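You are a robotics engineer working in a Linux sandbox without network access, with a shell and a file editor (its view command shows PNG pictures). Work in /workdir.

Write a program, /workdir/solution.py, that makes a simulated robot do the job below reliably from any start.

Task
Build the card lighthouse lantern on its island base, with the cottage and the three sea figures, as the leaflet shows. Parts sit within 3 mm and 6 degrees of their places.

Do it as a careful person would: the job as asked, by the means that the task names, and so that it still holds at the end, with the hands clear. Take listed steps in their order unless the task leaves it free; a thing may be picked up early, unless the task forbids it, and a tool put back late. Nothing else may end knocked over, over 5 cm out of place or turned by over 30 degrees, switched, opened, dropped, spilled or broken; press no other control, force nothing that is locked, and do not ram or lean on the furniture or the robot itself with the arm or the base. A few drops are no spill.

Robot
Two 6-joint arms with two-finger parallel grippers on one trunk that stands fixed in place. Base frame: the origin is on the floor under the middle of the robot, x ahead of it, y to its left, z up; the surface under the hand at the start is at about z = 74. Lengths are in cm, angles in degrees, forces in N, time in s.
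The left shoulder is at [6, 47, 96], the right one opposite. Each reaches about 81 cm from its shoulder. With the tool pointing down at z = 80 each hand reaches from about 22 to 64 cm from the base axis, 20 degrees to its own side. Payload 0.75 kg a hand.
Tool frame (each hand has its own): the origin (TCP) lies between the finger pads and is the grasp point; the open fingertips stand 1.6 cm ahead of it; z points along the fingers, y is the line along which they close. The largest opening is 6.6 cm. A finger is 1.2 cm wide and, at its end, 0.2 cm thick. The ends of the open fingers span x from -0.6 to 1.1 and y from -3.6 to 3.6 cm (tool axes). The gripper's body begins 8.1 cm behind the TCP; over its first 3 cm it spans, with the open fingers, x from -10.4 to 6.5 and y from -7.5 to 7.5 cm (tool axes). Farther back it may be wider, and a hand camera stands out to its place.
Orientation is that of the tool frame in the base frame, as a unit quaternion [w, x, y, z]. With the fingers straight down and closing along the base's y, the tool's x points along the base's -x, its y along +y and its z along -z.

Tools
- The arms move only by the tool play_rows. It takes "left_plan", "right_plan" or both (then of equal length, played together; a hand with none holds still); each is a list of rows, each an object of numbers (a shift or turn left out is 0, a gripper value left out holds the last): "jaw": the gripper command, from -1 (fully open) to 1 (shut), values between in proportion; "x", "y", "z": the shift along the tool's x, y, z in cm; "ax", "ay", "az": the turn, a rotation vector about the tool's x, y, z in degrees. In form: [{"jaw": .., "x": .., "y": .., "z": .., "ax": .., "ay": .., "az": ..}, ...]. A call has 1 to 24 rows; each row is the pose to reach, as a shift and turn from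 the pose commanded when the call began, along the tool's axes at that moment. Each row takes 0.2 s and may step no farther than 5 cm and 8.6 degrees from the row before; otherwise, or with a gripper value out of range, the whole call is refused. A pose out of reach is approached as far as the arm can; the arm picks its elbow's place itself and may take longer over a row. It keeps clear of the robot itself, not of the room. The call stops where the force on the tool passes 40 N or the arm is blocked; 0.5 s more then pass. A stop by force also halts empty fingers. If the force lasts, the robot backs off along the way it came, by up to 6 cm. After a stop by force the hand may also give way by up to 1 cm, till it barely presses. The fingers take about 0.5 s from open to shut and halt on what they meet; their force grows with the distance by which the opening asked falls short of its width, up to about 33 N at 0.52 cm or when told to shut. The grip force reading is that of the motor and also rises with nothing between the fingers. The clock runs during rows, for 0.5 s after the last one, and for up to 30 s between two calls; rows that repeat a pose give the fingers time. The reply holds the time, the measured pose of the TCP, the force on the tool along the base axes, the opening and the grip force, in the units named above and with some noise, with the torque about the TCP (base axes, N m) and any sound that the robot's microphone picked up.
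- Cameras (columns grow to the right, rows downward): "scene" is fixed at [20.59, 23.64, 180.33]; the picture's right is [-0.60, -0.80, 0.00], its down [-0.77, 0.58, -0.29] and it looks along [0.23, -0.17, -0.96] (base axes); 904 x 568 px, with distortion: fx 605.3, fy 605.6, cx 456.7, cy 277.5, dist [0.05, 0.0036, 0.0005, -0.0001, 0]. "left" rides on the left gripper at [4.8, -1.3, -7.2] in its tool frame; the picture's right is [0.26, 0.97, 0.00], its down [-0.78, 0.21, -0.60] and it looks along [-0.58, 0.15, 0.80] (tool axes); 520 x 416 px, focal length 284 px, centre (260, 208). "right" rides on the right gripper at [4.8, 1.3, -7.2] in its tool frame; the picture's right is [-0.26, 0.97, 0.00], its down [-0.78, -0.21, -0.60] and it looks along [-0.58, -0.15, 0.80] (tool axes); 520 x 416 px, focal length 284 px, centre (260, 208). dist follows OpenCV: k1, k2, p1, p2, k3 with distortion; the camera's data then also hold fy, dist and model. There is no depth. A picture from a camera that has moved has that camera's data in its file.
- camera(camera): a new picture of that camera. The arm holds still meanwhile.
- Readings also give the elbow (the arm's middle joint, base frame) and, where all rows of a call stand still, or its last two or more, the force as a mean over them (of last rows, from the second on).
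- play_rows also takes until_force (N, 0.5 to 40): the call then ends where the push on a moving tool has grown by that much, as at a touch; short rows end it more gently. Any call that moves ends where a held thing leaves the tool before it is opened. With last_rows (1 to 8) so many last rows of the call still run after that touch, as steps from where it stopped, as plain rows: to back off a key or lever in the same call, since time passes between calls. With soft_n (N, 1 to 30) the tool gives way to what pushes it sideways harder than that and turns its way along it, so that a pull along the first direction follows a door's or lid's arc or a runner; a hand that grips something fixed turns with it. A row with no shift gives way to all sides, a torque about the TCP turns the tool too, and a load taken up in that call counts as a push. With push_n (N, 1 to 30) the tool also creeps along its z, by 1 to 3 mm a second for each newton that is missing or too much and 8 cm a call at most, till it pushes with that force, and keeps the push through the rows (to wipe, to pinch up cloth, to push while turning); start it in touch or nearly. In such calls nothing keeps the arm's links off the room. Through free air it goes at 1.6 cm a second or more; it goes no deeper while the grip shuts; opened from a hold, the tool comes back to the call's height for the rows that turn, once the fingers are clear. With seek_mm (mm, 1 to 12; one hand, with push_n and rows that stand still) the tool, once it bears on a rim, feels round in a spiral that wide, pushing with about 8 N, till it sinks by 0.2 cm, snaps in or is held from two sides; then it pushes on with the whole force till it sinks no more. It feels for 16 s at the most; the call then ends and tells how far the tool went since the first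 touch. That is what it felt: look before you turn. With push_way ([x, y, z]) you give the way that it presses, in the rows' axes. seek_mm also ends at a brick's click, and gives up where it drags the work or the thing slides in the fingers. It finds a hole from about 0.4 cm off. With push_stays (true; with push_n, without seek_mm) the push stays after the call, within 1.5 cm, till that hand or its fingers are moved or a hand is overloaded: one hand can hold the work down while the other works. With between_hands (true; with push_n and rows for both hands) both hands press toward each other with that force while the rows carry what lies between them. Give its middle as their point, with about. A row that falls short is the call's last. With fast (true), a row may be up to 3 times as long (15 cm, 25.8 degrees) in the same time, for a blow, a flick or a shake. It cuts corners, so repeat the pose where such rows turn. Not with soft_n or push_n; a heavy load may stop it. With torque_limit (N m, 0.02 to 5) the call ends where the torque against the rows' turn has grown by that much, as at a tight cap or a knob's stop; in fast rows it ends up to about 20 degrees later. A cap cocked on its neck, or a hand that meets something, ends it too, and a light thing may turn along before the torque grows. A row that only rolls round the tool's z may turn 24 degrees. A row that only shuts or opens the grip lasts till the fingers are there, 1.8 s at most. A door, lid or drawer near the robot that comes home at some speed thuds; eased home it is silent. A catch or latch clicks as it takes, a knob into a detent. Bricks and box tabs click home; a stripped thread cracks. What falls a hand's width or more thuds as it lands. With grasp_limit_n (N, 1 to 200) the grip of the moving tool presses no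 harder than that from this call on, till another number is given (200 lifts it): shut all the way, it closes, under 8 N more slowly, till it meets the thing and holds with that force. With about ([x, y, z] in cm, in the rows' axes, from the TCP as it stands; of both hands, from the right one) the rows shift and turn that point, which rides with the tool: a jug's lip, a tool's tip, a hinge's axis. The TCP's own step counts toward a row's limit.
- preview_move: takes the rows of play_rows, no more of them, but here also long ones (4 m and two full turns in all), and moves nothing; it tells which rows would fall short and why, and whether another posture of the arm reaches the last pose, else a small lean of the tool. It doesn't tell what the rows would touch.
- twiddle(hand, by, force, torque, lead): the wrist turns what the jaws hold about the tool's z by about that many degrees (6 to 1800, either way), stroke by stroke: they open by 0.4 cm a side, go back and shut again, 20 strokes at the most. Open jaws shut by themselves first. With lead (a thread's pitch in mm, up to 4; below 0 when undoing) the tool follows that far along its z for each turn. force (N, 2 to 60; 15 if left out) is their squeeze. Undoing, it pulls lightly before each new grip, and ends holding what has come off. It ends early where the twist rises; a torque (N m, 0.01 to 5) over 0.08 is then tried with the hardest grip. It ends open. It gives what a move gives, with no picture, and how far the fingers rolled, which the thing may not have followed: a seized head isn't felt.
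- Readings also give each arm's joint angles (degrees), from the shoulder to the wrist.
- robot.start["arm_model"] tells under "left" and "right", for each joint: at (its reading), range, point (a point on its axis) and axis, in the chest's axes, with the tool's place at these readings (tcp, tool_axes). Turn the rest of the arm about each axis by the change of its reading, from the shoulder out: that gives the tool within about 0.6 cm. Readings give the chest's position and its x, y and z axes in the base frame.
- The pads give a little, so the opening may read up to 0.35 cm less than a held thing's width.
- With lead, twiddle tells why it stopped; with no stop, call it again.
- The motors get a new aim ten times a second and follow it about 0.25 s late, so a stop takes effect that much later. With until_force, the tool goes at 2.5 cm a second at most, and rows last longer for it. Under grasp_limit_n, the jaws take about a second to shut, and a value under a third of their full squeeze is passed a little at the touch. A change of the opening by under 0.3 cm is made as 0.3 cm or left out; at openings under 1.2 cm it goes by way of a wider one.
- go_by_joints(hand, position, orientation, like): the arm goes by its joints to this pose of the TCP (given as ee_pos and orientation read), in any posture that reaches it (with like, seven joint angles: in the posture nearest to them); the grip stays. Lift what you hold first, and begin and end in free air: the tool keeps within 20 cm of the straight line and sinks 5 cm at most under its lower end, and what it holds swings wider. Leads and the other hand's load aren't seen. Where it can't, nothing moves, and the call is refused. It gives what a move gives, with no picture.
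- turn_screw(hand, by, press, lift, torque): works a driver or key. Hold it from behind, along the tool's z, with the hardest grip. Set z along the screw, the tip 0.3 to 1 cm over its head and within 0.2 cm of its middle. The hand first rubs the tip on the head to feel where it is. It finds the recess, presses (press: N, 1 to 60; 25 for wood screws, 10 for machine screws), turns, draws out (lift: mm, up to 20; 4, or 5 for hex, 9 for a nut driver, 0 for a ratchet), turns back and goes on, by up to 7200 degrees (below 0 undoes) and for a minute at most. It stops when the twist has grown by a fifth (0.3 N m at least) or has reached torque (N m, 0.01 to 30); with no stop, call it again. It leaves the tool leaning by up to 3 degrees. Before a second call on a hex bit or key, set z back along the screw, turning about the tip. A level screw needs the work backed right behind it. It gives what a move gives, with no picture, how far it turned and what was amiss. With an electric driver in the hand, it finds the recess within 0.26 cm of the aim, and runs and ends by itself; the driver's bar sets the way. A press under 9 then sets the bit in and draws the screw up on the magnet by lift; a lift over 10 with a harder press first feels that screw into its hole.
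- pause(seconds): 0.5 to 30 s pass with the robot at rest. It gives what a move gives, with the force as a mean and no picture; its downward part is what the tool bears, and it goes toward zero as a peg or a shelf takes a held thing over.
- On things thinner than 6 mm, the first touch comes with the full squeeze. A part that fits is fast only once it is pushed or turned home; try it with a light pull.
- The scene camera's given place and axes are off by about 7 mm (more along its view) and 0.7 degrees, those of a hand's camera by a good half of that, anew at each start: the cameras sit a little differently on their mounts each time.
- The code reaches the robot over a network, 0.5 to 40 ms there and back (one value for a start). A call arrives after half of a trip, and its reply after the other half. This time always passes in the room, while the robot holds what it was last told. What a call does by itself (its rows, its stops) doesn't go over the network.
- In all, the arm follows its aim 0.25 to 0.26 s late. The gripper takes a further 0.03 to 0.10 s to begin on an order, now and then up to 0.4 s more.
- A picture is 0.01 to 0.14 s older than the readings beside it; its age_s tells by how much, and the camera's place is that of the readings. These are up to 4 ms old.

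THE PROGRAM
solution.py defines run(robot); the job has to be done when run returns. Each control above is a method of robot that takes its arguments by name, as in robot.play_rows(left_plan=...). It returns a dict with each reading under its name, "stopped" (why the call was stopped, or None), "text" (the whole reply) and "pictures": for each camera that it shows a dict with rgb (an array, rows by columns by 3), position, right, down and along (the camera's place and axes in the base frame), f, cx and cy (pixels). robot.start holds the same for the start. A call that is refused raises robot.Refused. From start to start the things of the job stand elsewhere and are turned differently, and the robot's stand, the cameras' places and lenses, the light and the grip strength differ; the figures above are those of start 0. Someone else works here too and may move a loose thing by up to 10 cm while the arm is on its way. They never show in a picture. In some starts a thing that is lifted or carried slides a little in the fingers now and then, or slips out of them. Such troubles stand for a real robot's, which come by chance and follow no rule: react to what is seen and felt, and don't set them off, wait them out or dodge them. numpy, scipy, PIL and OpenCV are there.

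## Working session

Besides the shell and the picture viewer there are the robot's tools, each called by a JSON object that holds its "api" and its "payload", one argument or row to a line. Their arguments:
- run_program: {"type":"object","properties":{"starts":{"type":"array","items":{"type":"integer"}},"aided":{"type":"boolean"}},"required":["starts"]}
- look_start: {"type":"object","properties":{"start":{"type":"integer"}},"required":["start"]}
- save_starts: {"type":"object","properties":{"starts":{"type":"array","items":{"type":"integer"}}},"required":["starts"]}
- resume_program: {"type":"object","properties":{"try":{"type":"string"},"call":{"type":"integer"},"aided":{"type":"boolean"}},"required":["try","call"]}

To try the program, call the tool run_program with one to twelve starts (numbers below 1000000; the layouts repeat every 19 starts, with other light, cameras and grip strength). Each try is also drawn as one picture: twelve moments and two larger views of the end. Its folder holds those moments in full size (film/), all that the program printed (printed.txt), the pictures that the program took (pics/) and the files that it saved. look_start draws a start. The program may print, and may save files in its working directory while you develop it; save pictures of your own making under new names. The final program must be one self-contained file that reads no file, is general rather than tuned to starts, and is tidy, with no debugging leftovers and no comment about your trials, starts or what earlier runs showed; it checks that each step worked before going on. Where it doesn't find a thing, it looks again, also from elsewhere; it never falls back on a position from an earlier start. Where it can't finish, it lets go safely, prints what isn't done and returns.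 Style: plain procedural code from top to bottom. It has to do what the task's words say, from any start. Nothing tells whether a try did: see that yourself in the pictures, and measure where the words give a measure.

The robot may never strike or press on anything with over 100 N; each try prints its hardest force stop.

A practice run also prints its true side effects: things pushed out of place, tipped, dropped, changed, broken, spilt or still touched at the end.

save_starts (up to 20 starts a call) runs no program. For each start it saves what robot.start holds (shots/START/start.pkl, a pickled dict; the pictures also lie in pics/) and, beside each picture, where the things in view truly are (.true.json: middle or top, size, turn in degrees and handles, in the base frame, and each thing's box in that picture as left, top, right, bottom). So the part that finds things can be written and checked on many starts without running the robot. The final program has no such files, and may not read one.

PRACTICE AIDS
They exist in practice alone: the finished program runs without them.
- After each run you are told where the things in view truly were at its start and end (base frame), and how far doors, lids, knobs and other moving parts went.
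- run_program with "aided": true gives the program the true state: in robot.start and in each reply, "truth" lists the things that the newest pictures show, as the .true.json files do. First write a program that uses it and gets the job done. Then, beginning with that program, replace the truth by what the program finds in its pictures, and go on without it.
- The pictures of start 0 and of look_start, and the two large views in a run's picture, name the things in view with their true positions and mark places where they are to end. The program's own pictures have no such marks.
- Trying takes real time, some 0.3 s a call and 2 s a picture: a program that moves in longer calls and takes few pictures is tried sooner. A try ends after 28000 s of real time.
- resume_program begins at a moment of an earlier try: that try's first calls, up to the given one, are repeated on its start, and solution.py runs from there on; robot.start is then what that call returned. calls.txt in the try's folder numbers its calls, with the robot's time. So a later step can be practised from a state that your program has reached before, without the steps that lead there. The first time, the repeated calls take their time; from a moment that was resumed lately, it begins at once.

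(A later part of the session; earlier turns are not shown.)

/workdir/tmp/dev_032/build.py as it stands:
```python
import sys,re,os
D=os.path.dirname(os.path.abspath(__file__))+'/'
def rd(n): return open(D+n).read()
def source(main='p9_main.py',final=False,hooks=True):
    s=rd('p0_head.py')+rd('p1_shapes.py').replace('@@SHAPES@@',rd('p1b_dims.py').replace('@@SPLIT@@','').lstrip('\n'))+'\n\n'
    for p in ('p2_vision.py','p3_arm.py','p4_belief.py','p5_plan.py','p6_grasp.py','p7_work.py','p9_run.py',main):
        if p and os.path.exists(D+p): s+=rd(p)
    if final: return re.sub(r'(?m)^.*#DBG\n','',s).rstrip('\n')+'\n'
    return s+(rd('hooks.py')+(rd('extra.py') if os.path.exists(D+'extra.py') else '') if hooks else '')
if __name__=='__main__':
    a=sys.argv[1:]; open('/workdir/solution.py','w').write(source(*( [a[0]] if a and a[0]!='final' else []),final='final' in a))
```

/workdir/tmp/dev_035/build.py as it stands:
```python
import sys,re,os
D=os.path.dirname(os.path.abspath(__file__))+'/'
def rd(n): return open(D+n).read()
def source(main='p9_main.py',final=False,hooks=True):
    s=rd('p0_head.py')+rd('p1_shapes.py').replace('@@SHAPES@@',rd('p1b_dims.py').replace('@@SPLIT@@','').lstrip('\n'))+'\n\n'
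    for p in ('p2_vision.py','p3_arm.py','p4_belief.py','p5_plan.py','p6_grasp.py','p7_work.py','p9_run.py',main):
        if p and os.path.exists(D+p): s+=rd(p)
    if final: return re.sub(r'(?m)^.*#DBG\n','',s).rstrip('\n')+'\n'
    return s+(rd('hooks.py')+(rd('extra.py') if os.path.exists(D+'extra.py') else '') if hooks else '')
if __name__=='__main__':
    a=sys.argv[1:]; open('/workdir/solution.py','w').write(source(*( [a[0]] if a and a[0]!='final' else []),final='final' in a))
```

{"api": "run_program", "payload": {
  "starts": [210,211,212,213,214,215,216,217,218,219],
  "aided": false
}}

```text
start 210: the program ran to its end; ended at 1130 s after 818 calls; force stops 0; side effects: none; picture: runs/036_start210/film.png
truly, at the start (base frame, cm): widest tower drum middle [64.9, 26.9, 76.3], turned -93.0 degrees; wide tower drum middle [35.5, 36.1, 75.6], turned -45.0 degrees; medium tower drum middle [63.5, 40.3, 75.6], turned -3.0 degrees; narrow tower drum middle [45.5, 17.3, 76.5], turned 94.0 degrees; narrowest tower drum middle [52.0, 17.5, 76.5], turned -90.0 degrees; tower gallery middle [39.2, 25.2, 75.9], turned 18.0 degrees; battery tea light middle [59.8, 16.3, 76.4], turned -135.0 degrees; lantern glazing middle [52.0, 36.6, 76.0], turned 145.0 degrees; lantern dome middle [30.2, 8.9, 76.0], turned -12.0 degrees; cottage gable middle [60.5, -21.0, 78.5], turned -90.0 degrees; cottage gable middle [60.5, -30.5, 78.5], turned -90.0 degrees; cottage wall middle [53.0, -20.4, 76.9], turned -90.0 degrees; cottage wall middle [53.0, -30.4, 76.9], turned -90.0 degrees; cottage roof middle [35.1, -8.7, 77.4], turned 98.0 degrees; whale figure middle [45.0, -21.2, 77.2], turned -90.0 degrees; seahorse figure middle [45.0, -30.5, 78.1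], turned -90.0 degrees
truly, at the end (base frame, cm): widest tower drum middle [54.7, 4.3, 78.1], turned -91.0 degrees; wide tower drum middle [54.8, 4.4, 80.7], turned 104.0 degrees; medium tower drum middle [54.8, 4.3, 83.3], turned -5.0 degrees; narrow tower drum middle [54.8, 4.3, 85.9], turned -28.0 degrees; narrowest tower drum middle [54.8, 4.3, 88.5], turned -15.0 degrees; tower gallery middle [54.8, 4.2, 90.5], turned 167.0 degrees; battery tea light middle [54.8, 4.2, 92.0], turned -121.0 degrees; lantern glazing middle [54.7, 4.3, 92.5], turned -7.0 degrees; lantern dome middle [54.8, 4.3, 95.8], turned 122.0 degrees; cottage gable middle [55.0, -9.9, 79.1], turned -179.0 degrees; cottage gable middle [55.0, -4.4, 79.1], turned -180.0 degrees; cottage wall middle [53.0, -7.2, 78.5], turned -90.0 degrees; cottage wall middle [57.0, -7.1, 78.5], turned -91.0 degrees; cottage roof middle [55.0, -7.2, 82.6], turned 90.0 degrees; whale figure middle [48.0, 5.5, 77.8], turned -90.0 degrees; seahorse figure middle [48.0, -2.0, 78.7], turned -90.0 degrees
Lighthouse, cottage and figures are in place.

start 211: the program ran to its end; ended at 1151 s after 912 calls; force stops 0; side effects: none; picture: runs/036_start211/film.png
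truly, at the start (base frame, cm): widest tower drum middle [59.8, 18.0, 76.5], turned -90.0 degrees; wide tower drum middle [46.2, 26.6, 76.5], turned 7.0 degrees; medium tower drum middle [37.4, 12.0, 76.5], turned -110.0 degrees; narrow tower drum middle [51.0, 40.3, 75.6], turned -175.0 degrees; narrowest tower drum middle [74.6, 26.8, 75.6], turned -124.0 degrees; tower gallery middle [37.2, 29.5, 75.9], turned 81.0 degrees; battery tea light middle [54.0, 17.0, 76.4], turned -60.0 degrees; lantern glazing middle [61.4, 37.7, 76.0], turned -156.0 degrees; lantern dome middle [34.2, 19.7, 76.8], turned 3.0 degrees; cottage gable middle [60.5, -21.0, 78.5], turned -90.0 degrees; cottage gable middle [60.5, -30.5, 78.5], turned -90.0 degrees; cottage wall middle [53.0, -20.4, 76.9], turned -90.0 degrees; cottage wall middle [53.0, -30.4, 76.9], turned -90.0 degrees; cottage roof middle [32.5, -1.4, 77.4], turned 164.0 degrees; whale figure middle [45.0, -21.2, 77.2], turned -90.0 degrees; seahorse figure middle [45.0, -30.5, 78.1], turned -90.0 degrees
truly, at the end (base frame, cm): widest tower drum middle [54.7, 4.2, 78.1], turned -136.0 degrees; wide tower drum middle [54.7, 4.3, 80.7], turned -145.0 degrees; medium tower drum middle [54.7, 4.2, 83.3], turned 126.0 degrees; narrow tower drum middle [54.6, 4.2, 85.9], turned -86.0 degrees; narrowest tower drum middle [54.6, 4.2, 88.5], turned -171.0 degrees; tower gallery middle [54.7, 4.2, 90.5], turned -135.0 degrees; battery tea light middle [54.7, 4.1, 92.0], turned -15.0 degrees; lantern glazing middle [54.7, 4.2, 92.5], turned -120.0 degrees; lantern dome middle [54.7, 4.2, 95.8], turned -119.0 degrees; cottage gable middle [55.0, -9.9, 79.1], turned 180.0 degrees; cottage gable middle [55.0, -4.3, 79.1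], turned 179.0 degrees; cottage wall middle [53.0, -7.1, 78.5], turned -90.0 degrees; cottage wall middle [56.9, -7.1, 78.5], turned 90.0 degrees; cottage roof middle [55.0, -7.2, 82.6], turned -90.0 degrees; whale figure middle [47.9, 5.5, 77.8], turned -90.0 degrees; seahorse figure middle [48.0, -1.9, 78.7], turned -90.0 degrees
Lighthouse, cottage and figures are in place.

start 212: the program ran to its end; ended at 1065 s after 813 calls; force stops 0; side effects: none; picture: runs/036_start212/film.png
truly, at the start (base frame, cm): widest tower drum middle [59.5, 15.3, 76.5], turned -71.0 degrees; wide tower drum middle [38.8, 6.5, 76.5], turned -9.0 degrees; medium tower drum middle [57.8, 27.8, 76.5], turned 10.0 degrees; narrow tower drum middle [70.4, 35.2, 75.6], turned 1.0 degrees; narrowest tower drum middle [43.9, 18.9, 76.5], turned -151.0 degrees; tower gallery middle [35.1, 27.4, 75.9], turned 89.0 degrees; battery tea light middle [30.4, -12.3, 75.9], turned 14.0 degrees; lantern glazing middle [73.8, 25.6, 76.0], turned -162.0 degrees; lantern dome middle [44.7, 32.4, 76.3], turned 151.0 degrees; cottage gable middle [60.5, -21.0, 78.5], turned -90.0 degrees; cottage gable middle [60.5, -30.5, 78.5], turned -90.0 degrees; cottage wall middle [53.0, -20.4, 76.9], turned -90.0 degrees; cottage wall middle [53.0, -30.4, 76.9], turned -90.0 degrees; cottage roof middle [37.5, -4.0, 77.4], turned -90.0 degrees; whale figure middle [45.0, -21.2, 77.2], turned -90.0 degrees; seahorse figure middle [45.0, -30.5, 78.1], turned -90.0 degrees
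truly, at the end (base frame, cm): widest tower drum middle [54.8, 4.2, 78.1], turned -120.0 degrees; wide tower drum middle [54.8, 4.2, 80.7], turned -99.0 degrees; medium tower drum middle [54.8, 4.2, 83.3], turned -81.0 degrees; narrow tower drum middle [54.7, 4.2, 85.9], turned -29.0 degrees; narrowest tower drum middle [54.7, 4.2, 88.5], turned -30.0 degrees; tower gallery middle [54.8, 4.2, 90.5], turned -78.0 degrees; battery tea light middle [54.7, 4.2, 92.0], turned 103.0 degrees; lantern glazing middle [54.8, 4.3, 92.5], turned 167.0 degrees; lantern dome middle [54.7, 4.2, 95.8], turned 11.0 degrees; cottage gable middle [55.0, -9.9, 79.1], turned 180.0 degrees; cottage gable middle [55.0, -4.4, 79.1], turned 180.0 degrees; cottage wall middle [53.0, -7.1, 78.5], turned -91.0 degrees; cottage wall middle [57.0, -7.2, 78.5], turned 90.0 degrees; cottage roof middle [55.0, -7.1, 82.6], turned -90.0 degrees; whale figure middle [48.0, 5.5, 77.8], turned -90.0 degrees; seahorse figure middle [48.0, -2.0, 78.7], turned -90.0 degrees
Lighthouse, cottage and figures are in place.

start 213: the program ran to its end; ended at 1117 s after 822 calls; force stops 0; side effects: none; picture: runs/036_start213/film.png
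truly, at the start (base frame, cm): widest tower drum middle [54.4, 11.3, 76.5], turned 20.0 degrees; wide tower drum middle [52.8, 34.4, 75.6], turned -81.0 degrees; medium tower drum middle [64.6, 18.1, 75.6], turned -178.0 degrees; narrow tower drum middle [41.0, 35.6, 75.6], turned -144.0 degrees; narrowest tower drum middle [33.8, 0.1, 76.5], turned 82.0 degrees; tower gallery middle [28.3, 16.1, 75.9], turned 95.0 degrees; battery tea light middle [37.0, 28.8, 75.5], turned 70.0 degrees; lantern glazing middle [53.4, 21.2, 76.9], turned -84.0 degrees; lantern dome middle [44.4, 11.3, 76.8], turned -115.0 degrees; cottage gable middle [55.5, -26.0, 78.5], turned -90.0 degrees; cottage gable middle [55.5, -35.5, 78.5], turned -90.0 degrees; cottage wall middle [48.0, -25.4, 76.9], turned -90.0 degrees; cottage wall middle [48.0, -35.4, 76.9], turned -90.0 degrees; cottage roof middle [32.4, -14.7, 77.4], turned -3.0 degrees; whale figure middle [40.0, -26.2, 77.2], turned -90.0 degrees; seahorse figure middle [40.0, -35.5, 78.1], turned -90.0 degrees
truly, at the end (base frame, cm): widest tower drum middle [49.8, -0.7, 78.1], turned 37.0 degrees; wide tower drum middle [49.8, -0.7, 80.7], turned 124.0 degrees; medium tower drum middle [49.9, -0.7, 83.3], turned -178.0 degrees; narrow tower drum middle [49.9, -0.7, 85.9], turned 24.0 degrees; narrowest tower drum middle [49.9, -0.7, 88.5], turned 147.0 degrees; tower gallery middle [49.9, -0.7, 90.5], turned -65.0 degrees; battery tea light middle [49.8, -0.7, 92.0], turned -89.0 degrees; lantern glazing middle [49.9, -0.7, 92.5], turned 178.0 degrees; lantern dome middle [49.8, -0.7, 95.8], turned -18.0 degrees; cottage gable middle [50.0, -14.9, 79.1], turned 180.0 degrees; cottage gable middle [50.0, -9.4, 79.1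], turned 0.0 degrees; cottage wall middle [48.0, -12.1, 78.5], turned 90.0 degrees; cottage wall middle [52.0, -12.1, 78.5], turned 90.0 degrees; cottage roof middle [50.0, -12.2, 82.6], turned 90.0 degrees; whale figure middle [43.0, 0.5, 77.8], turned -90.0 degrees; seahorse figure middle [43.0, -6.9, 78.7], turned -90.0 degrees
Lighthouse, cottage and figures are in place.

start 214: the program ran to its end; ended at 858 s after 572 calls; force stops 0; side effects: none; picture: runs/036_start214/film.png
truly, at the start (base frame, cm): widest tower drum middle [47.7, 33.0, 76.1], turned -108.0 degrees; wide tower drum middle [40.1, 14.6, 76.5], turned 115.0 degrees; medium tower drum middle [61.7, 30.8, 76.5], turned -175.0 degrees; narrow tower drum middle [30.5, 12.1, 76.2], turned -101.0 degrees; narrowest tower drum middle [52.2, 14.4, 76.5], turned -132.0 degrees; tower gallery middle [32.4, 25.3, 75.9], turned -87.0 degrees; battery tea light middle [34.0, 38.8, 75.5], turned 33.0 degrees; lantern glazing middle [72.8, 28.7, 76.0], turned -64.0 degrees; lantern dome middle [40.2, 5.1, 76.8], turned 0.0 degrees; cottage gable middle [60.5, -21.0, 78.5], turned -90.0 degrees; cottage gable middle [60.5, -30.5, 78.5], turned -90.0 degrees; cottage wall middle [53.0, -20.4, 76.9], turned -90.0 degrees; cottage wall middle [53.0, -30.4, 76.9], turned -90.0 degrees; cottage roof middle [34.0, -4.2, 77.4], turned 46.0 degrees; whale figure middle [45.0, -21.2, 77.2], turned -90.0 degrees; seahorse figure middle [45.0, -30.5, 78.1], turned -90.0 degrees
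truly, at the end (base frame, cm): widest tower drum middle [54.8, 4.1, 78.1], turned 101.0 degrees; wide tower drum middle [54.9, 4.2, 80.7], turned -125.0 degrees; medium tower drum middle [54.8, 4.2, 83.3], turned -142.0 degrees; narrow tower drum middle [54.8, 4.2, 85.9], turned 37.0 degrees; narrowest tower drum middle [54.8, 4.2, 88.5], turned -70.0 degrees; tower gallery middle [54.8, 4.2, 90.5], turned 18.0 degrees; battery tea light middle [54.8, 4.2, 92.0], turned 110.0 degrees; lantern glazing middle [72.8, 28.7, 76.0], turned -64.0 degrees; lantern dome middle [40.2, 5.1, 76.8], turned 1.0 degrees; cottage gable middle [55.0, -9.9, 79.1], turned 180.0 degrees; cottage gable middle [55.0, -4.4, 79.1], turned 180.0 degrees; cottage wall middle [53.0, -7.1, 78.5], turned -90.0 degrees; cottage wall middle [57.0, -7.2, 78.5], turned 89.0 degrees; cottage roof middle [55.0, -7.3, 82.6], turned 90.0 degrees; whale figure middle [45.0, -21.2, 77.2], turned -90.0 degrees; seahorse figure middle [45.0, -30.5, 78.1], turned -90.0 degrees
Setback: the glazing cannot be reached
Setback: the glazing cannot be reached
Setback: the glazing cannot be reached
Setback: the glazing cannot be reached
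Setback: the glazing cannot be reached
Setback: the glazing cannot be reached
Setback: the glazing cannot be reached
Setback: the glazing cannot be reached
Setback: the glazing cannot be reached
Setback: the glazing cannot be reached
Setback: the glazing cannot be reached
Setback: the glazing cannot be reached
Not done: glazing, dome, whale, seahorse, boat

start 215: the program ran to its end; ended at 1141 s after 822 calls; force stops 0; side effects: none; picture: runs/036_start215/film.png
truly, at the start (base frame, cm): widest tower drum middle [54.8, 13.0, 76.5], turned -90.0 degrees; wide tower drum middle [67.6, 17.0, 75.6], turned 117.0 degrees; medium tower drum middle [27.8, 16.2, 76.5], turned 5.0 degrees; narrowest tower drum middle [28.6, 2.8, 76.5], turned -46.0 degrees; tower gallery middle [35.6, 32.9, 75.0], turned -147.0 degrees; battery tea light middle [48.0, 25.9, 76.4], turned 27.0 degrees; lantern glazing middle [37.0, 19.8, 76.9], turned -40.0 degrees; lantern dome middle [28.7, -7.0, 76.8], turned 144.0 degrees; cottage gable middle [55.5, -26.0, 78.5], turned -90.0 degrees; cottage gable middle [55.5, -35.5, 78.5], turned -90.0 degrees; cottage wall middle [48.0, -25.4, 76.9], turned -90.0 degrees; cottage wall middle [48.0, -35.4, 76.9], turned -90.0 degrees; cottage roof middle [29.9, -18.0, 77.3], turned 90.0 degrees; whale figure middle [40.0, -26.2, 77.2], turned -90.0 degrees; seahorse figure middle [40.0, -35.5, 78.1], turned -90.0 degrees; boat figure middle [32.0, -27.1, 78.1], turned -90.0 degrees
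truly, at the end (base frame, cm): widest tower drum middle [49.7, -0.7, 78.1], turned -57.0 degrees; wide tower drum middle [49.8, -0.7, 80.7], turned 88.0 degrees; medium tower drum middle [49.8, -0.7, 83.3], turned 141.0 degrees; narrow tower drum middle [49.8, -0.7, 85.9], turned -148.0 degrees; narrowest tower drum middle [49.8, -0.8, 88.5], turned -152.0 degrees; tower gallery middle [49.8, -0.8, 90.5], turned 5.0 degrees; battery tea light middle [49.8, -0.8, 92.0], turned 133.0 degrees; lantern glazing middle [49.9, -0.8, 92.5], turned 83.0 degrees; lantern dome middle [49.8, -0.7, 95.8], turned 3.0 degrees; cottage gable middle [49.9, -14.9, 79.1], turned 180.0 degrees; cottage gable middle [49.9, -9.4, 79.1], turned 0.0 degrees; cottage wall middle [47.9, -12.1, 78.5], turned 90.0 degrees; cottage wall middle [51.9, -12.1, 78.5], turned 90.0 degrees; cottage roof middle [49.9, -12.2, 82.6], turned 90.0 degrees; whale figure middle [43.0, 0.5, 77.8], turned -90.0 degrees; seahorse figure middle [43.0, -6.9, 78.7], turned -90.0 degrees
Setback: the roof is not where it was
Lighthouse, cottage and figures are in place.

start 216: the program ran to its end; ended at 1111 s after 821 calls; force stops 0; side effects: none; picture: runs/036_start216/film.png
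truly, at the start (base frame, cm): widest tower drum middle [56.8, 21.8, 76.5], turned 64.0 degrees; wide tower drum middle [44.5, 27.0, 76.5], turned -90.0 degrees; medium tower drum middle [73.2, 26.1, 75.6], turned 7.0 degrees; narrow tower drum middle [42.0, 17.2, 76.5], turned -62.0 degrees; narrowest tower drum middle [38.6, 36.6, 75.6], turned -7.0 degrees; tower gallery middle [34.4, 25.9, 75.9], turned 74.0 degrees; battery tea light middle [48.0, 34.4, 75.5], turned 76.0 degrees; lantern glazing middle [55.6, 41.5, 76.0], turned -143.0 degrees; lantern dome middle [30.9, 10.9, 76.4], turned 72.0 degrees; cottage gable middle [60.5, -21.0, 78.5], turned -90.0 degrees; cottage gable middle [60.5, -30.5, 78.5], turned -90.0 degrees; cottage wall middle [53.0, -20.4, 76.9], turned -90.0 degrees; cottage wall middle [53.0, -30.4, 76.9], turned -90.0 degrees; cottage roof middle [36.4, -2.9, 77.4], turned 61.0 degrees; whale figure middle [45.0, -21.2, 77.2], turned -90.0 degrees; seahorse figure middle [45.0, -30.5, 78.1], turned -90.0 degrees
truly, at the end (base frame, cm): widest tower drum middle [54.7, 4.2, 78.1], turned -29.0 degrees; wide tower drum middle [54.7, 4.1, 80.7], turned 120.0 degrees; medium tower drum middle [54.7, 4.2, 83.3], turned 20.0 degrees; narrow tower drum middle [54.7, 4.2, 85.9], turned 164.0 degrees; narrowest tower drum middle [54.7, 4.3, 88.5], turned 140.0 degrees; tower gallery middle [54.7, 4.3, 90.5], turned -105.0 degrees; battery tea light middle [54.7, 4.3, 92.0], turned -76.0 degrees; lantern glazing middle [54.7, 4.2, 92.5], turned 82.0 degrees; lantern dome middle [54.7, 4.2, 95.8], turned -160.0 degrees; cottage gable middle [54.9, -9.9, 79.1], turned 179.0 degrees; cottage gable middle [54.9, -4.4, 79.1], turned 179.0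 degrees; cottage wall middle [52.9, -7.1, 78.5], turned -90.0 degrees; cottage wall middle [56.9, -7.2, 78.5], turned 89.0 degrees; cottage roof middle [54.9, -7.3, 82.6], turned 90.0 degrees; whale figure middle [47.9, 5.5, 77.8], turned -90.0 degrees; seahorse figure middle [47.9, -2.0, 78.7], turned -90.0 degrees
Lighthouse, cottage and figures are in place.

start 217: the program ran to its end; ended at 1156 s after 906 calls; force stops 0; side effects: none; picture: runs/036_start217/film.png
truly, at the start (base frame, cm): widest tower drum middle [59.8, 23.0, 76.5], turned -90.0 degrees; wide tower drum middle [51.5, 25.3, 76.5], turned -92.0 degrees; medium tower drum middle [48.1, 44.0, 75.6], turned 140.0 degrees; narrow tower drum middle [41.1, 0.7, 76.5], turned 159.0 degrees; narrowest tower drum middle [43.8, 21.8, 76.5], turned -62.0 degrees; tower gallery middle [33.9, 42.7, 75.0], turned -162.0 degrees; battery tea light middle [29.0, -10.0, 75.5], turned 75.0 degrees; lantern glazing middle [51.9, 35.5, 76.9], turned 11.0 degrees; lantern dome middle [56.6, 42.8, 75.9], turned -146.0 degrees; cottage gable middle [60.5, -16.0, 78.5], turned -90.0 degrees; cottage gable middle [60.5, -25.5, 78.5], turned -90.0 degrees; cottage wall middle [53.0, -15.4, 76.9], turned -90.0 degrees; cottage wall middle [53.0, -25.4, 76.9], turned -90.0 degrees; cottage roof middle [31.2, 13.3, 76.9], turned 98.0 degrees; whale figure middle [45.0, -16.2, 77.2], turned -90.0 degrees; seahorse figure middle [45.0, -25.5, 78.1], turned -90.0 degrees
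truly, at the end (base frame, cm): widest tower drum middle [54.7, 9.2, 78.1], turned -89.0 degrees; wide tower drum middle [54.7, 9.2, 80.7], turned -4.0 degrees; medium tower drum middle [54.7, 9.2, 83.3], turned -127.0 degrees; narrow tower drum middle [54.7, 9.1, 85.9], turned -168.0 degrees; narrowest tower drum middle [54.7, 9.2, 88.5], turned 60.0 degrees; tower gallery middle [54.7, 9.2, 90.5], turned 43.0 degrees; battery tea light middle [54.7, 9.1, 92.0], turned 118.0 degrees; lantern glazing middle [54.7, 9.2, 92.5], turned 102.0 degrees; lantern dome middle [54.7, 9.2, 95.8], turned -91.0 degrees; cottage gable middle [54.9, -5.0, 79.1], turned 180.0 degrees; cottage gable middle [55.0, 0.5, 79.1], turned 179.0 degrees; cottage wall middle [53.0, -2.2, 78.5], turned -90.0 degrees; cottage wall middle [57.0, -2.2, 78.5], turned -90.0 degrees; cottage roof middle [54.9, -2.3, 82.6], turned 90.0 degrees; whale figure middle [48.0, 10.4, 77.8], turned -90.0 degrees; seahorse figure middle [47.9, 3.0, 78.7], turned -90.0 degrees
Lighthouse, cottage and figures are in place.

start 218: the program ran to its end; ended at 708 s after 414 calls; force stops 0; side effects: none; picture: runs/036_start218/film.png
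truly, at the start (base frame, cm): widest tower drum middle [60.3, 27.8, 76.5], turned -145.0 degrees; wide tower drum middle [38.2, 36.4, 75.6], turned -21.0 degrees; medium tower drum middle [71.2, 27.9, 75.6], turned 71.0 degrees; narrow tower drum middle [34.3, 12.5, 76.5], turned -54.0 degrees; narrowest tower drum middle [35.7, 2.6, 76.5], turned -159.0 degrees; tower gallery middle [31.6, 25.7, 75.8], turned -17.0 degrees; battery tea light middle [62.7, -8.4, 76.4], turned -10.0 degrees; lantern glazing middle [59.4, 40.8, 76.0], turned -16.0 degrees; lantern dome middle [49.2, 36.5, 75.9], turned 1.0 degrees; cottage gable middle [60.5, -21.0, 78.5], turned -90.0 degrees; cottage gable middle [60.5, -30.5, 78.5], turned -90.0 degrees; cottage wall middle [53.0, -20.4, 76.9], turned -90.0 degrees; cottage wall middle [53.0, -30.4, 76.9], turned -90.0 degrees; cottage roof middle [33.6, -9.1, 77.4], turned 43.0 degrees; whale figure middle [45.0, -21.1, 77.2], turned -90.0 degrees; seahorse figure middle [45.0, -30.5, 78.1], turned -90.0 degrees
truly, at the end (base frame, cm): widest tower drum middle [54.7, 4.2, 78.1], turned 127.0 degrees; wide tower drum middle [54.7, 4.2, 80.7], turned 130.0 degrees; medium tower drum middle [76.6, 21.6, 75.6], turned 72.0 degrees; narrow tower drum middle [34.3, 12.5, 76.5], turned -54.0 degrees; narrowest tower drum middle [35.7, 2.6, 76.5], turned -159.0 degrees; tower gallery middle [31.6, 25.7, 75.8], turned -16.0 degrees; battery tea light middle [38.6, 8.1, 76.4], turned 49.0 degrees; lantern glazing middle [59.4, 40.8, 76.0], turned -16.0 degrees; lantern dome middle [49.2, 36.5, 75.9], turned 1.0 degrees; cottage gable middle [55.0, -9.9, 79.1], turned 180.0 degrees; cottage gable middle [55.0, -4.4, 79.1], turned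 180.0 degrees; cottage wall middle [53.0, -7.1, 78.5], turned -91.0 degrees; cottage wall middle [56.9, -7.1, 78.5], turned 90.0 degrees; cottage roof middle [55.0, -7.2, 82.6], turned 90.0 degrees; whale figure middle [45.0, -21.1, 77.2], turned -90.0 degrees; seahorse figure middle [45.0, -30.5, 78.1], turned -90.0 degrees
Setback: the roof is not where it was
Setback: the drum3 is not where it was
Setback: the drum3 cannot be reached
Setback: the drum3 cannot be reached
Setback: the drum3 cannot be reached
Setback: the drum3 cannot be reached
Setback: the drum3 cannot be reached
Setback: the drum3 cannot be reached
Setback: the drum3 cannot be reached
Setback: the drum3 cannot be reached
Setback: the drum3 cannot be reached
Setback: the drum3 cannot be reached
Not done: drum3, drum4, drum5, gallery, light, glazing, dome, whale, seahorse, boat

start 219: the program ran to its end; ended at 1107 s after 823 calls; force stops 0; side effects: none; picture: runs/036_start219/film.png
truly, at the start (base frame, cm): widest tower drum middle [47.6, 38.7, 75.6], turned -106.0 degrees; wide tower drum middle [42.1, 27.5, 76.5], turned -166.0 degrees; medium tower drum middle [64.0, 37.7, 75.6], turned 1.0 degrees; narrow tower drum middle [55.1, 27.2, 76.5], turned 174.0 degrees; narrowest tower drum middle [76.3, 25.4, 75.6], turned -20.0 degrees; tower gallery middle [32.4, 30.3, 75.7], turned -68.0 degrees; battery tea light middle [29.6, 9.3, 75.5], turned 81.0 degrees; lantern glazing middle [58.0, 15.1, 76.9], turned -110.0 degrees; lantern dome middle [39.0, 8.8, 76.8], turned 115.0 degrees; cottage gable middle [60.5, -21.0, 78.5], turned -90.0 degrees; cottage gable middle [60.5, -30.5, 78.5], turned -90.0 degrees; cottage wall middle [53.0, -20.4, 76.9],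 turned -90.0 degrees; cottage wall middle [53.0, -30.4, 76.9], turned -90.0 degrees; cottage roof middle [35.2, -1.1, 77.4], turned -141.0 degrees; whale figure middle [45.0, -21.2, 77.2], turned -90.0 degrees; seahorse figure middle [45.0, -30.5, 78.1], turned -90.0 degrees
truly, at the end (base frame, cm): widest tower drum middle [54.7, 4.1, 78.1], turned 76.0 degrees; wide tower drum middle [54.7, 4.1, 80.7], turned 58.0 degrees; medium tower drum middle [54.7, 4.1, 83.3], turned -86.0 degrees; narrow tower drum middle [54.7, 4.0, 85.9], turned 59.0 degrees; narrowest tower drum middle [54.7, 4.0, 88.5], turned 0.0 degrees; tower gallery middle [54.7, 4.1, 90.5], turned 135.0 degrees; battery tea light middle [54.7, 4.1, 92.0], turned -20.0 degrees; lantern glazing middle [54.8, 4.2, 92.5], turned -75.0 degrees; lantern dome middle [54.8, 4.1, 95.8], turned -134.0 degrees; cottage gable middle [54.9, -10.0, 79.1], turned 179.0 degrees; cottage gable middle [54.9, -4.4, 79.1], turned 179.0 degrees; cottage wall middle [52.9, -7.2, 78.5], turned -90.0 degrees; cottage wall middle [56.9, -7.2, 78.5], turned 90.0 degrees; cottage roof middle [54.9, -7.2, 82.6], turned 90.0 degrees; whale figure middle [47.9, 5.4, 77.8], turned -90.0 degrees; seahorse figure middle [47.9, -2.1, 78.7], turned -90.0 degrees
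Lighthouse, cottage and figures are in place.
```

View /workdir/runs/036_start214/film.png

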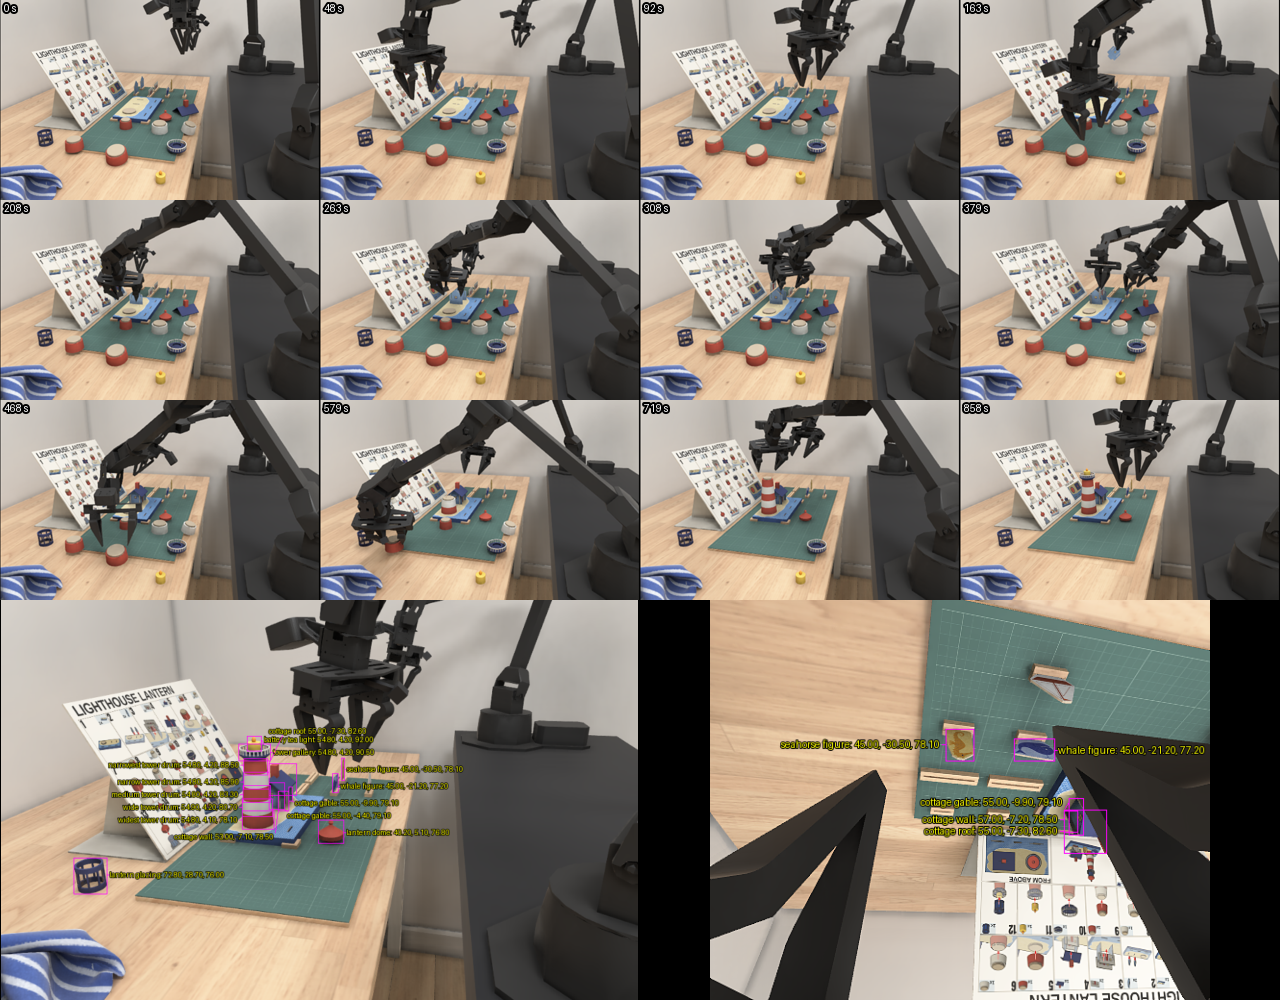

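```bash
cd /workdir; ls runs/036_start214 runs/036_start214/pics | head -12; cat dev/p6_grasp.py | sed -n '30,400p'
```

```text
runs/036_start214:
calls.txt
film
film.png
pics
printed.txt
solution.py

runs/036_start214/pics:
000_left.json
000_left.png
000_right.json
# The point of the tool that meets a part, and for each kind its width and the places where it may be met.
CONTACT = np.array([.36, 0, 1.15])
GRIPS = dict(
    gable=(.2, [(0, 0, 5.3)]), wall=(.2, [(0, y, 3.5) for y in (0, -.7, .7, -1.3, 1.3, -1.7, 1.7)]),
    roof=(1.55, [(0, 0, 4.25)]),
    **{name: (2 * radius - .22, [(0, 0, 2.)]) for name, radius in zip(ROUND, DRUMS)},
    gallery=(5.66, [(0, 0, 1.2)]), light=(2.4, [(0, 0, 1.6)]), glazing=(3.99, [(0, 0, 3.85)]),
    dome=(4.6, [(0, 0, 1.35)]), whale=(.2, [(0, 0, 3.5), (0, -1.3, 3.7), (0, -2, 3.6)]),
    seahorse=(.2, [(0, 0, 4.9)]), boat=(.2, [(0, 0, 4.5)]))


def seated(name):
    return things.get(name, {}).get('seated', False)


def seat_of(name):
    """Where a part belongs, going by the part that bears it where that is in place."""
    entry = SEATS[name]
    if seated(entry['support']):
        T = things[entry['support']]['pose'] @ inv(SEATS[entry['support']]['pose']) @ entry['pose']
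        return dict(entry, pose=T)
    return dict(entry, pose=things['island']['pose'] @ entry['pose'])


def spins(kind):
    """The turns about its upright axis that leave a part as it was."""
    count = 24 if kind in ROUND else 1 if kind in FIGURE_SLOTS else 2
    return [pose(turn=360 * k / count * Z) for k in range(count)]


def grips(kind):
    """Poses of the tool on a part, and what speaks against each."""
    azimuths = (0,) if kind in ROUND else (0, 90) if kind == 'roof' else (90, -90) if kind in FIGURE_SLOTS else (90,)
    leans = np.r_[-175:-60:10, -60:61:5, 65:180:10] if kind in ROUND else np.r_[-60:61:5]
    return [(pose(place) @ leaning(azimuth, lean) @ pose(-CONTACT),
             .06 * place[1] ** 2 + .4 * (min(abs(lean), 90) / 45) ** 2)
            for place in GRIPS[kind][1] for azimuth in azimuths for lean in leans]


def loose_opening(kind):
    return min(GRIPS[kind][0] + 1.2, WIDEST)


def way_out(T):
    """The upward direction in which open fingers leave a part."""
    return unit(Z - T[2, 1] * T[:3, 1])


def awkwardness(hand, T, pieces, points, clear, worst=np.inf):
    """What speaks against the tool coming down to this pose from so far above it."""
    if T[2, 2] > -.35 or abs(T[2, 1]) > .6:
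        return np.inf
    cost = strain_at(hand, T) + 4 * T[2, 1] ** 2
    if cost < worst:
        above = pose(clear * way_out(T)) @ T
        cost += strain_at(hand, above) / 2
        cost += sum(2 * np.exp(-norm(gap(T, failed) / np.repeat([6, 25], 3)) ** 2) for failed in hand['failures'])
    if cost < worst:
        room = min(clearance(T, pieces, points), clearance(above, pieces, points))
        return cost + 2 * max(.9 - room, 0) ** 2 if room > .1 else np.inf
    return np.inf


def best_spin(hand, kind, T, grip, pieces, points, clear):
    """The least awkward of the tool poses that hold a part at pose T in this grip."""
    best = (np.inf, T @ grip)
    for spin in spins(kind):
        cost = awkwardness(hand, T @ spin @ grip, pieces, points, clear, best[0])
        best = min(best, (cost, T @ spin @ grip), key=lambda entry: entry[0])
    return best


def ratings(kind, T, scene, clear, heights=(0,)):
    """For each hand and grip, how awkward it is to take or leave a part at this pose."""
    pieces, points = pieces_of(loose_opening(kind)), clutter(scene)
    if kind == 'roof':
        points = np.vstack([points, apply(T, SPARSE[kind][SPARSE[kind][:, 2] < 3])])
    costs = [[[best_spin(hand, kind, raised(T, h), grip, pieces, points, clear - h)[0] + .2 * h + cost / 2
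               for h in heights] for grip, cost in grips(kind)] for hand in hands.values()]
    return np.min(costs, axis=2)


def free_spots(scene):
    """Three spots on the mat, well apart and away from all things."""
    points, spots = clutter(scene), []
    grid = [(x, y, 0) for x in range(-16, 8, 2) for y in range(-14, 29, 2) if x < -12 or y > 18]
    grid = apply(things['island']['pose'], grid)
    merit = norm(grid[:, None, :2] - points[::5, :2], axis=-1).min(1, initial=9)
    merit -= .04 * norm(grid[:, :2] - EASY_REACH, axis=1)
    for _ in range(3):
        spots.append(grid[merit.argmax()])
        merit[norm(grid - spots[-1], axis=1) < 9] = -9
    return spots


def resting_places(name, scene):
    """Free places where a part may be set down, to be taken anew."""
    kind, kit = kind_of(name), things['island']['pose']
    if half_in(name):
        return []
    if kind in CARDS:
        slots = [seat_of(figure) for figure in FIGURE_SLOTS if kind in FIGURE_SLOTS and figure != kind]
        slots += [dict(seat((0, 0), 0, .9), pose=T) for holder, T, _ in world['empty holders']
                  if holder == holder_of(kind)]
        return [dict(slot, final=False) for slot in slots
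                if all(norm(T[:2, 3] - slot['pose'][:2, 3]) > 2 for T in scene.values() if T is not kit)]
    turns = [pose(turn=yaw * Z) for yaw in range(0, 180, 45)] if kind == 'roof' else [pose()]
    if kind in ROUND and things[name]['pose'][2, 2] < .5:
        turns += [pose(turn=yaw * Z) @ pose(turn=90 * Y) for yaw in range(0, 360, 45)]
    places = []
    for spot in free_spots(scene):
        for T in turns:
            shift = spot - apply(T, SHAPES[kind]['centre']) * (1, 1, 0) - apply(T, SPARSE[kind])[:, 2].min() * Z
            places.append(dict(seat((0, 0), 0, 0, clear=1), pose=pose(shift) @ T, final=False))
    return places


def plan(name, scene, early=None):
    """The next move of a part on its way to the seat: cost, hand, grip and the place to leave it.

    Where no good grip serves both ends, the part goes by way of one or two resting places.  With an
    early scene, it has to go to a resting place now, and on to its seat in the later scene.
    """
    kind, goal = kind_of(name), seat_of(name)
    last = ratings(kind, goal['pose'], scene, goal['clear'], goal['drops'])
    first = ratings(kind, things[name]['pose'], early or scene, 4)
    options = [] if early else [((first + last).min(), first + last, goal)]
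    if early or options[0][0] > 4:
        places = resting_places(name, {**scene, **(early or {})} if kind in CARDS else early or scene)
        stages = [ratings(kind, place['pose'], scene, place['clear']) for place in places]
        onward = [(stage + last).min() for stage in stages]
        for stage, direct, place in zip(stages, onward, places):
            rest = min(direct, min((stage + second).min() + cost + 2 for second, cost in zip(stages, onward)))
            options.append(((first + stage).min() + rest + 1.5, first + stage, place))
    cost, table, place = min(options, key=lambda option: option[0], default=(np.inf, first, goal))
    side, number = np.unravel_index(table.argmin(), table.shape)
    return cost, list(hands.values())[side], grips(kind)[number][0], place


def scene_before(name):
    """The bench as it will be when a part's turn comes."""
    before = STEPS[:STEPS.index(name)]
    return {**standing(name), **{done: seat_of(done)['pose'] for done in before}}
```

```bash
cd /workdir; cp solution.py tmp/final_036.py; python dev/build.py; cat dev/hooks.py | head -70; cat dev/p5_plan.py | sed -n 1,110p
```

```text
import pickle as _pk, time as _tm, os as _os
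_D = dict(n=0, t0=_tm.time(), t=0, truth={}, calls=0, log=None)
_NAME={'widest tower drum':'drum1','wide tower drum':'drum2','medium tower drum':'drum3','narrow tower drum':'drum4','narrowest tower drum':'drum5','tower gallery':'gallery','battery tea light':'light','lantern glazing':'glazing','lantern dome':'dome','cottage roof':'roof','cottage gable':'gable','cottage wall':'wall','whale figure':'whale','seahorse figure':'seahorse','boat figure':'boat'}
def _fmt(x):
    if isinstance(x, (float, np.floating)): return f'{x:.2f}'
    if isinstance(x, np.ndarray): return '[' + ' '.join(f'{v:.2f}' for v in x.ravel()) + ']'
    return str(x)
def note(*a):
    print(f"{_D['calls']}|{_D['t']:.0f}|{_tm.time()-_D['t0']:.0f}", *map(_fmt, a), file=_D['log'], flush=True)
def state():
    return dict(hands={s: {k: (v.copy() if isinstance(v, np.ndarray) else v) for k, v in h.items() if k != 'lens'} for s, h in hands.items()},
                things={n: {k: v for k, v in t.items() if k != 'shape'} for n, t in things.items()},
                world=_pk.loads(_pk.dumps({k: v for k, v in world.items() if k != 'robot'})))
def keep(view):
    _D['n'] += 1
    note('PIC', _D['n'], view['hand']['side'], view['gain'])
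    _pk.dump(dict(state(), image=view['image'].astype('u1'), side=view['hand']['side'], f=view['f'], centre=view['centre'], gain=view['gain'], truth=_D['truth']), open(f"s{_D['n']:03d}.pk", 'wb'))
def truth(name):
    c = [t for t in _D['truth'] or [] if _NAME.get(t['name']) == kind_of(name)]
    if not c or name not in things: return None
    t = min(c, key=lambda t: norm(middle(name) - t['centre']))
    return t['centre'], t['yaw'], t['tilt']
class _Spy:
    def __init__(self, robot): self.r = robot; self.start = robot.start; self.Refused = robot.Refused; _D['truth'] = robot.start.get('truth')
    def __getattr__(self, k):
        def call(**kw):
            r = getattr(self.r, k)(**kw); _D['calls'] += 1; _D['t'] = r.get('t', _D['t']); _D['truth'] = r.get('truth', _D['truth']); _D['last'] = r
            if k == 'camera' and _D['n'] == 2: note('CAMKEYS', list(r), r['text'][:300])
            extra = [l for l in r['text'].split('\n') if any(w in l.lower() for w in ('sound', 'heard', 'short', 'left the', 'microphone'))]
            if extra: note('TEXT', extra)
            return r
        return call
_run = run
def run(robot):
    _D.update(log=open('log.txt', 'w'), t0=_tm.time(), n=0, calls=0)
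    try:
        _run(_Spy(robot))
    finally:
        note('END'); _pk.dump(state(), open('end.pk', 'wb'))
# ---------------------------------------------------------------- planning

def hull(points, margin):
    """A convex piece as the planes of its faces, moved out by a margin, and points along its edges."""
    shell = ConvexHull(points)
    ends = np.array(points)[shell.simplices]
    rims = np.linspace(ends, np.roll(ends, 1, 1), 4, endpoint=False).reshape(-1, 3)
    return np.unique(shell.equations.round(4), axis=0) - [0, 0, 0, margin], np.unique(rims.round(3), axis=0), margin


def box_corners(x0, x1, y0, y1, z0, z1):
    return [(x, y, z) for x in (x0, x1) for y in (y0, y1) for z in (z0, z1)]


PALM_PIECES = [hull(box_corners(*box), .5) for box in PALM]
FINGER_PIECES = [(sign, hull(np.unique(SHAPES[part + side]['tris'].reshape(-1, 3), axis=0), margin))
                 for part, margin in (('finger_', .05), ('knuckle_', .3)) for side, sign in (('a', 1), ('b', -1))]
SPARSE = {kind: shape['points'][np.unique(np.round(shape['points'] / .35), axis=0, return_index=True)[1]]
          for kind, shape in SHAPES.items()}
BULK = {kind: hull(SPARSE[kind][::3] if kind in ROUND else SPARSE[kind], 0) for kind in ROUND + CARDS + ('roof',)}


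def pieces_of(opening, load=None):
    """The gripper, and a load as (kind, grip), as convex pieces in the tool's frame."""
    placed = [(pose(), piece) for piece in PALM_PIECES]
    placed += [(pose(sign * opening / 2 * Y), piece) for sign, piece in FINGER_PIECES]
    if load:
        placed.append((load[1], BULK[load[0]]))
    planes = [piece[0] @ inv(T) for T, piece in placed]
    return dict(planes=np.vstack(planes).astype(np.float32), starts=np.cumsum([0] + [len(p) for p in planes[:-1]]),
                points=np.vstack([apply(T, piece[1]) for T, piece in placed]),
                margins=np.concatenate([np.full(len(piece[1]), piece[2]) for _, piece in placed]))


def pieces_now(hand):
    return pieces_of(hand['opening'], hand['load'] and (kind_of(hand['load']), hand['grip']))


def clutter(poses):
    """Points on things at these poses and on the card holders."""
    points = [apply(T, SPARSE[kind_of(name)]) for name, T in poses.items() if name != 'island']
    points += [apply(T, SPARSE[kind]) for kind, T, _ in holders()]
    return np.vstack([np.zeros((0, 3))] + points)


def standing(*left_out):
    held = [hand['load'] for hand in hands.values()]
    return {name: thing['pose'] for name, thing in things.items() if name not in left_out and name not in held}


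def arm_points(hand, q, pieces):
    """Points on a gripper, its load and the forearm."""
    T = true_tool(hand, q)
    elbow = apply(pose(hand['shoulder'], q[0] * Z) @ pose(turn=q[1] * Y), LINKS[2])
    forearm = np.linspace(elbow, T[:3, 3] - WRIST * T[:3, 2], 12)[:, None] + 3.5 * np.r_[np.eye(3), -np.eye(3)]
    return np.vstack([apply(T, pieces['points']), forearm.reshape(-1, 3)])


def clearance(T, pieces, points, grounded=True):
    """The free distance round the gripper at this pose, up to 3 cm."""
    own = apply(T, pieces['points'])
    room = min(3, (own[:, 2] - ground(own) - pieces['margins']).min()) if grounded else 3
    near = points[((points > own.min(0) - 3) & (points < own.max(0) + 3)).all(1)]
    if room > 0 and len(near):
        outside = (pieces['planes'] @ inv(T)).astype(np.float32) @ np.c_[near, np.ones(len(near))].T.astype(np.float32)
        room = min(room, np.maximum.reduceat(outside, pieces['starts']).min())
    return room


def leaning(azimuth, lean):
    """The tool pointing down and leaning towards an azimuth, with its camera behind."""
    return pose(turn=azimuth * Z) @ pose(turn=(180 - lean) * Y)


def raised(T, height):
    return pose(height * Z) @ T


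def detours(start, goal):
    """Ways between two postures: straight, over and round what lies between, and then by chance."""
    up, back = np.array([0, -1, .25, 0, .75, 0]), np.array([0, -1, 1.2, 0, -.2, 0])
    yield [goal]
    for rise, retreat in ((4, 0), (0, 8), (9, 0), (6, 10), (16, 0), (0, 22), (14, 14), (25, 10)):
        yield [q + rise * up + retreat * back for q in (start, goal)] + [goal]
    rng = np.random.default_rng(0)
    for _ in range(80):
        yield [q + rng.uniform(0, 20) * up + rng.uniform(0, 25) * back + rng.normal(0, 6, 6)
               for q in (start, goal)] + [goal]


def route(hand, goal):
    """Postures that lead to the goal clear of all things, of the other hand and of the bench, or None."""
    start, pieces, far = hand['q'], pieces_now(hand), other(hand)
    points, partner = clutter(standing()), arm_points(far, far['q'], pieces_now(far))

    def room(T):
        height = apply(T, pieces['points'])[:, 2].min() - MAT
        return np.array([clearance(T, pieces, points), clearance(T, pieces, partner, False) - .5, height - 4])

    def free(q, margin):
        T = true_tool(hand, q)
        near_ends = [np.minimum(spare, margin) - .25 + margin / 9 * norm(T[:3, 3] - end[:3, 3]) for end, spare in ends]
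        return (room(T) >= np.minimum(np.minimum(*near_ends), margin)).all()

    if min(clearance(raised(true_tool(hand, goal), -depth), pieces, partner, False) for depth in (0, 5)) < 2:
        return None
    ends = [(T, room(T)) for T in (true_tool(hand, start), true_tool(hand, goal))]
    for margin in (2.3, 1.3):
        for path in detours(start, goal):
            path = [np.clip(q, LOWEST, HIGHEST) for q in path[:-1]] + [goal]
```

{"api": "run_program", "payload": {
  "starts": [214],
  "aided": true
}}

```text
start 214: the program ran to its end; ended at 1080 s after 805 calls; force stops 0; side effects: none; picture: runs/037_start214/film.png
truly, at the start (base frame, cm): widest tower drum middle [47.7, 33.0, 76.1], turned -108.0 degrees; wide tower drum middle [40.1, 14.6, 76.5], turned 115.0 degrees; medium tower drum middle [61.7, 30.8, 76.5], turned -175.0 degrees; narrow tower drum middle [30.5, 12.1, 76.2], turned -101.0 degrees; narrowest tower drum middle [52.2, 14.4, 76.5], turned -132.0 degrees; tower gallery middle [32.4, 25.3, 75.9], turned -87.0 degrees; battery tea light middle [34.0, 38.8, 75.5], turned 33.0 degrees; lantern glazing middle [72.8, 28.7, 76.0], turned -64.0 degrees; lantern dome middle [40.2, 5.1, 76.8], turned 0.0 degrees; cottage gable middle [60.5, -21.0, 78.5], turned -90.0 degrees; cottage gable middle [60.5, -30.5, 78.5], turned -90.0 degrees; cottage wall middle [53.0, -20.4, 76.9], turned -90.0 degrees; cottage wall middle [53.0, -30.4, 76.9], turned -90.0 degrees; cottage roof middle [34.0, -4.2, 77.4], turned 46.0 degrees; whale figure middle [45.0, -21.2, 77.2], turned -90.0 degrees; seahorse figure middle [45.0, -30.5, 78.1], turned -90.0 degrees
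truly, at the end (base frame, cm): widest tower drum middle [54.8, 4.3, 78.1], turned 102.0 degrees; wide tower drum middle [54.8, 4.2, 80.7], turned -120.0 degrees; medium tower drum middle [54.8, 4.2, 83.3], turned -139.0 degrees; narrow tower drum middle [54.8, 4.2, 85.9], turned 36.0 degrees; narrowest tower drum middle [54.8, 4.2, 88.5], turned -70.0 degrees; tower gallery middle [54.8, 4.2, 90.5], turned 19.0 degrees; battery tea light middle [54.8, 4.1, 92.0], turned 124.0 degrees; lantern glazing middle [54.9, 4.2, 92.5], turned -78.0 degrees; lantern dome middle [54.8, 4.2, 95.8], turned -75.0 degrees; cottage gable middle [55.0, -9.9, 79.1], turned 179.0 degrees; cottage gable middle [55.0, -4.4, 79.1], turned 179.0 degrees; cottage wall middle [53.0, -7.1, 78.5], turned -90.0 degrees; cottage wall middle [57.0, -7.1, 78.5], turned 90.0 degrees; cottage roof middle [55.0, -7.0, 82.6], turned 90.0 degrees; whale figure middle [47.9, 5.4, 77.8], turned -90.0 degrees; seahorse figure middle [48.0, -1.9, 78.7], turned -90.0 degrees
Lighthouse, cottage and figures are in place.
```

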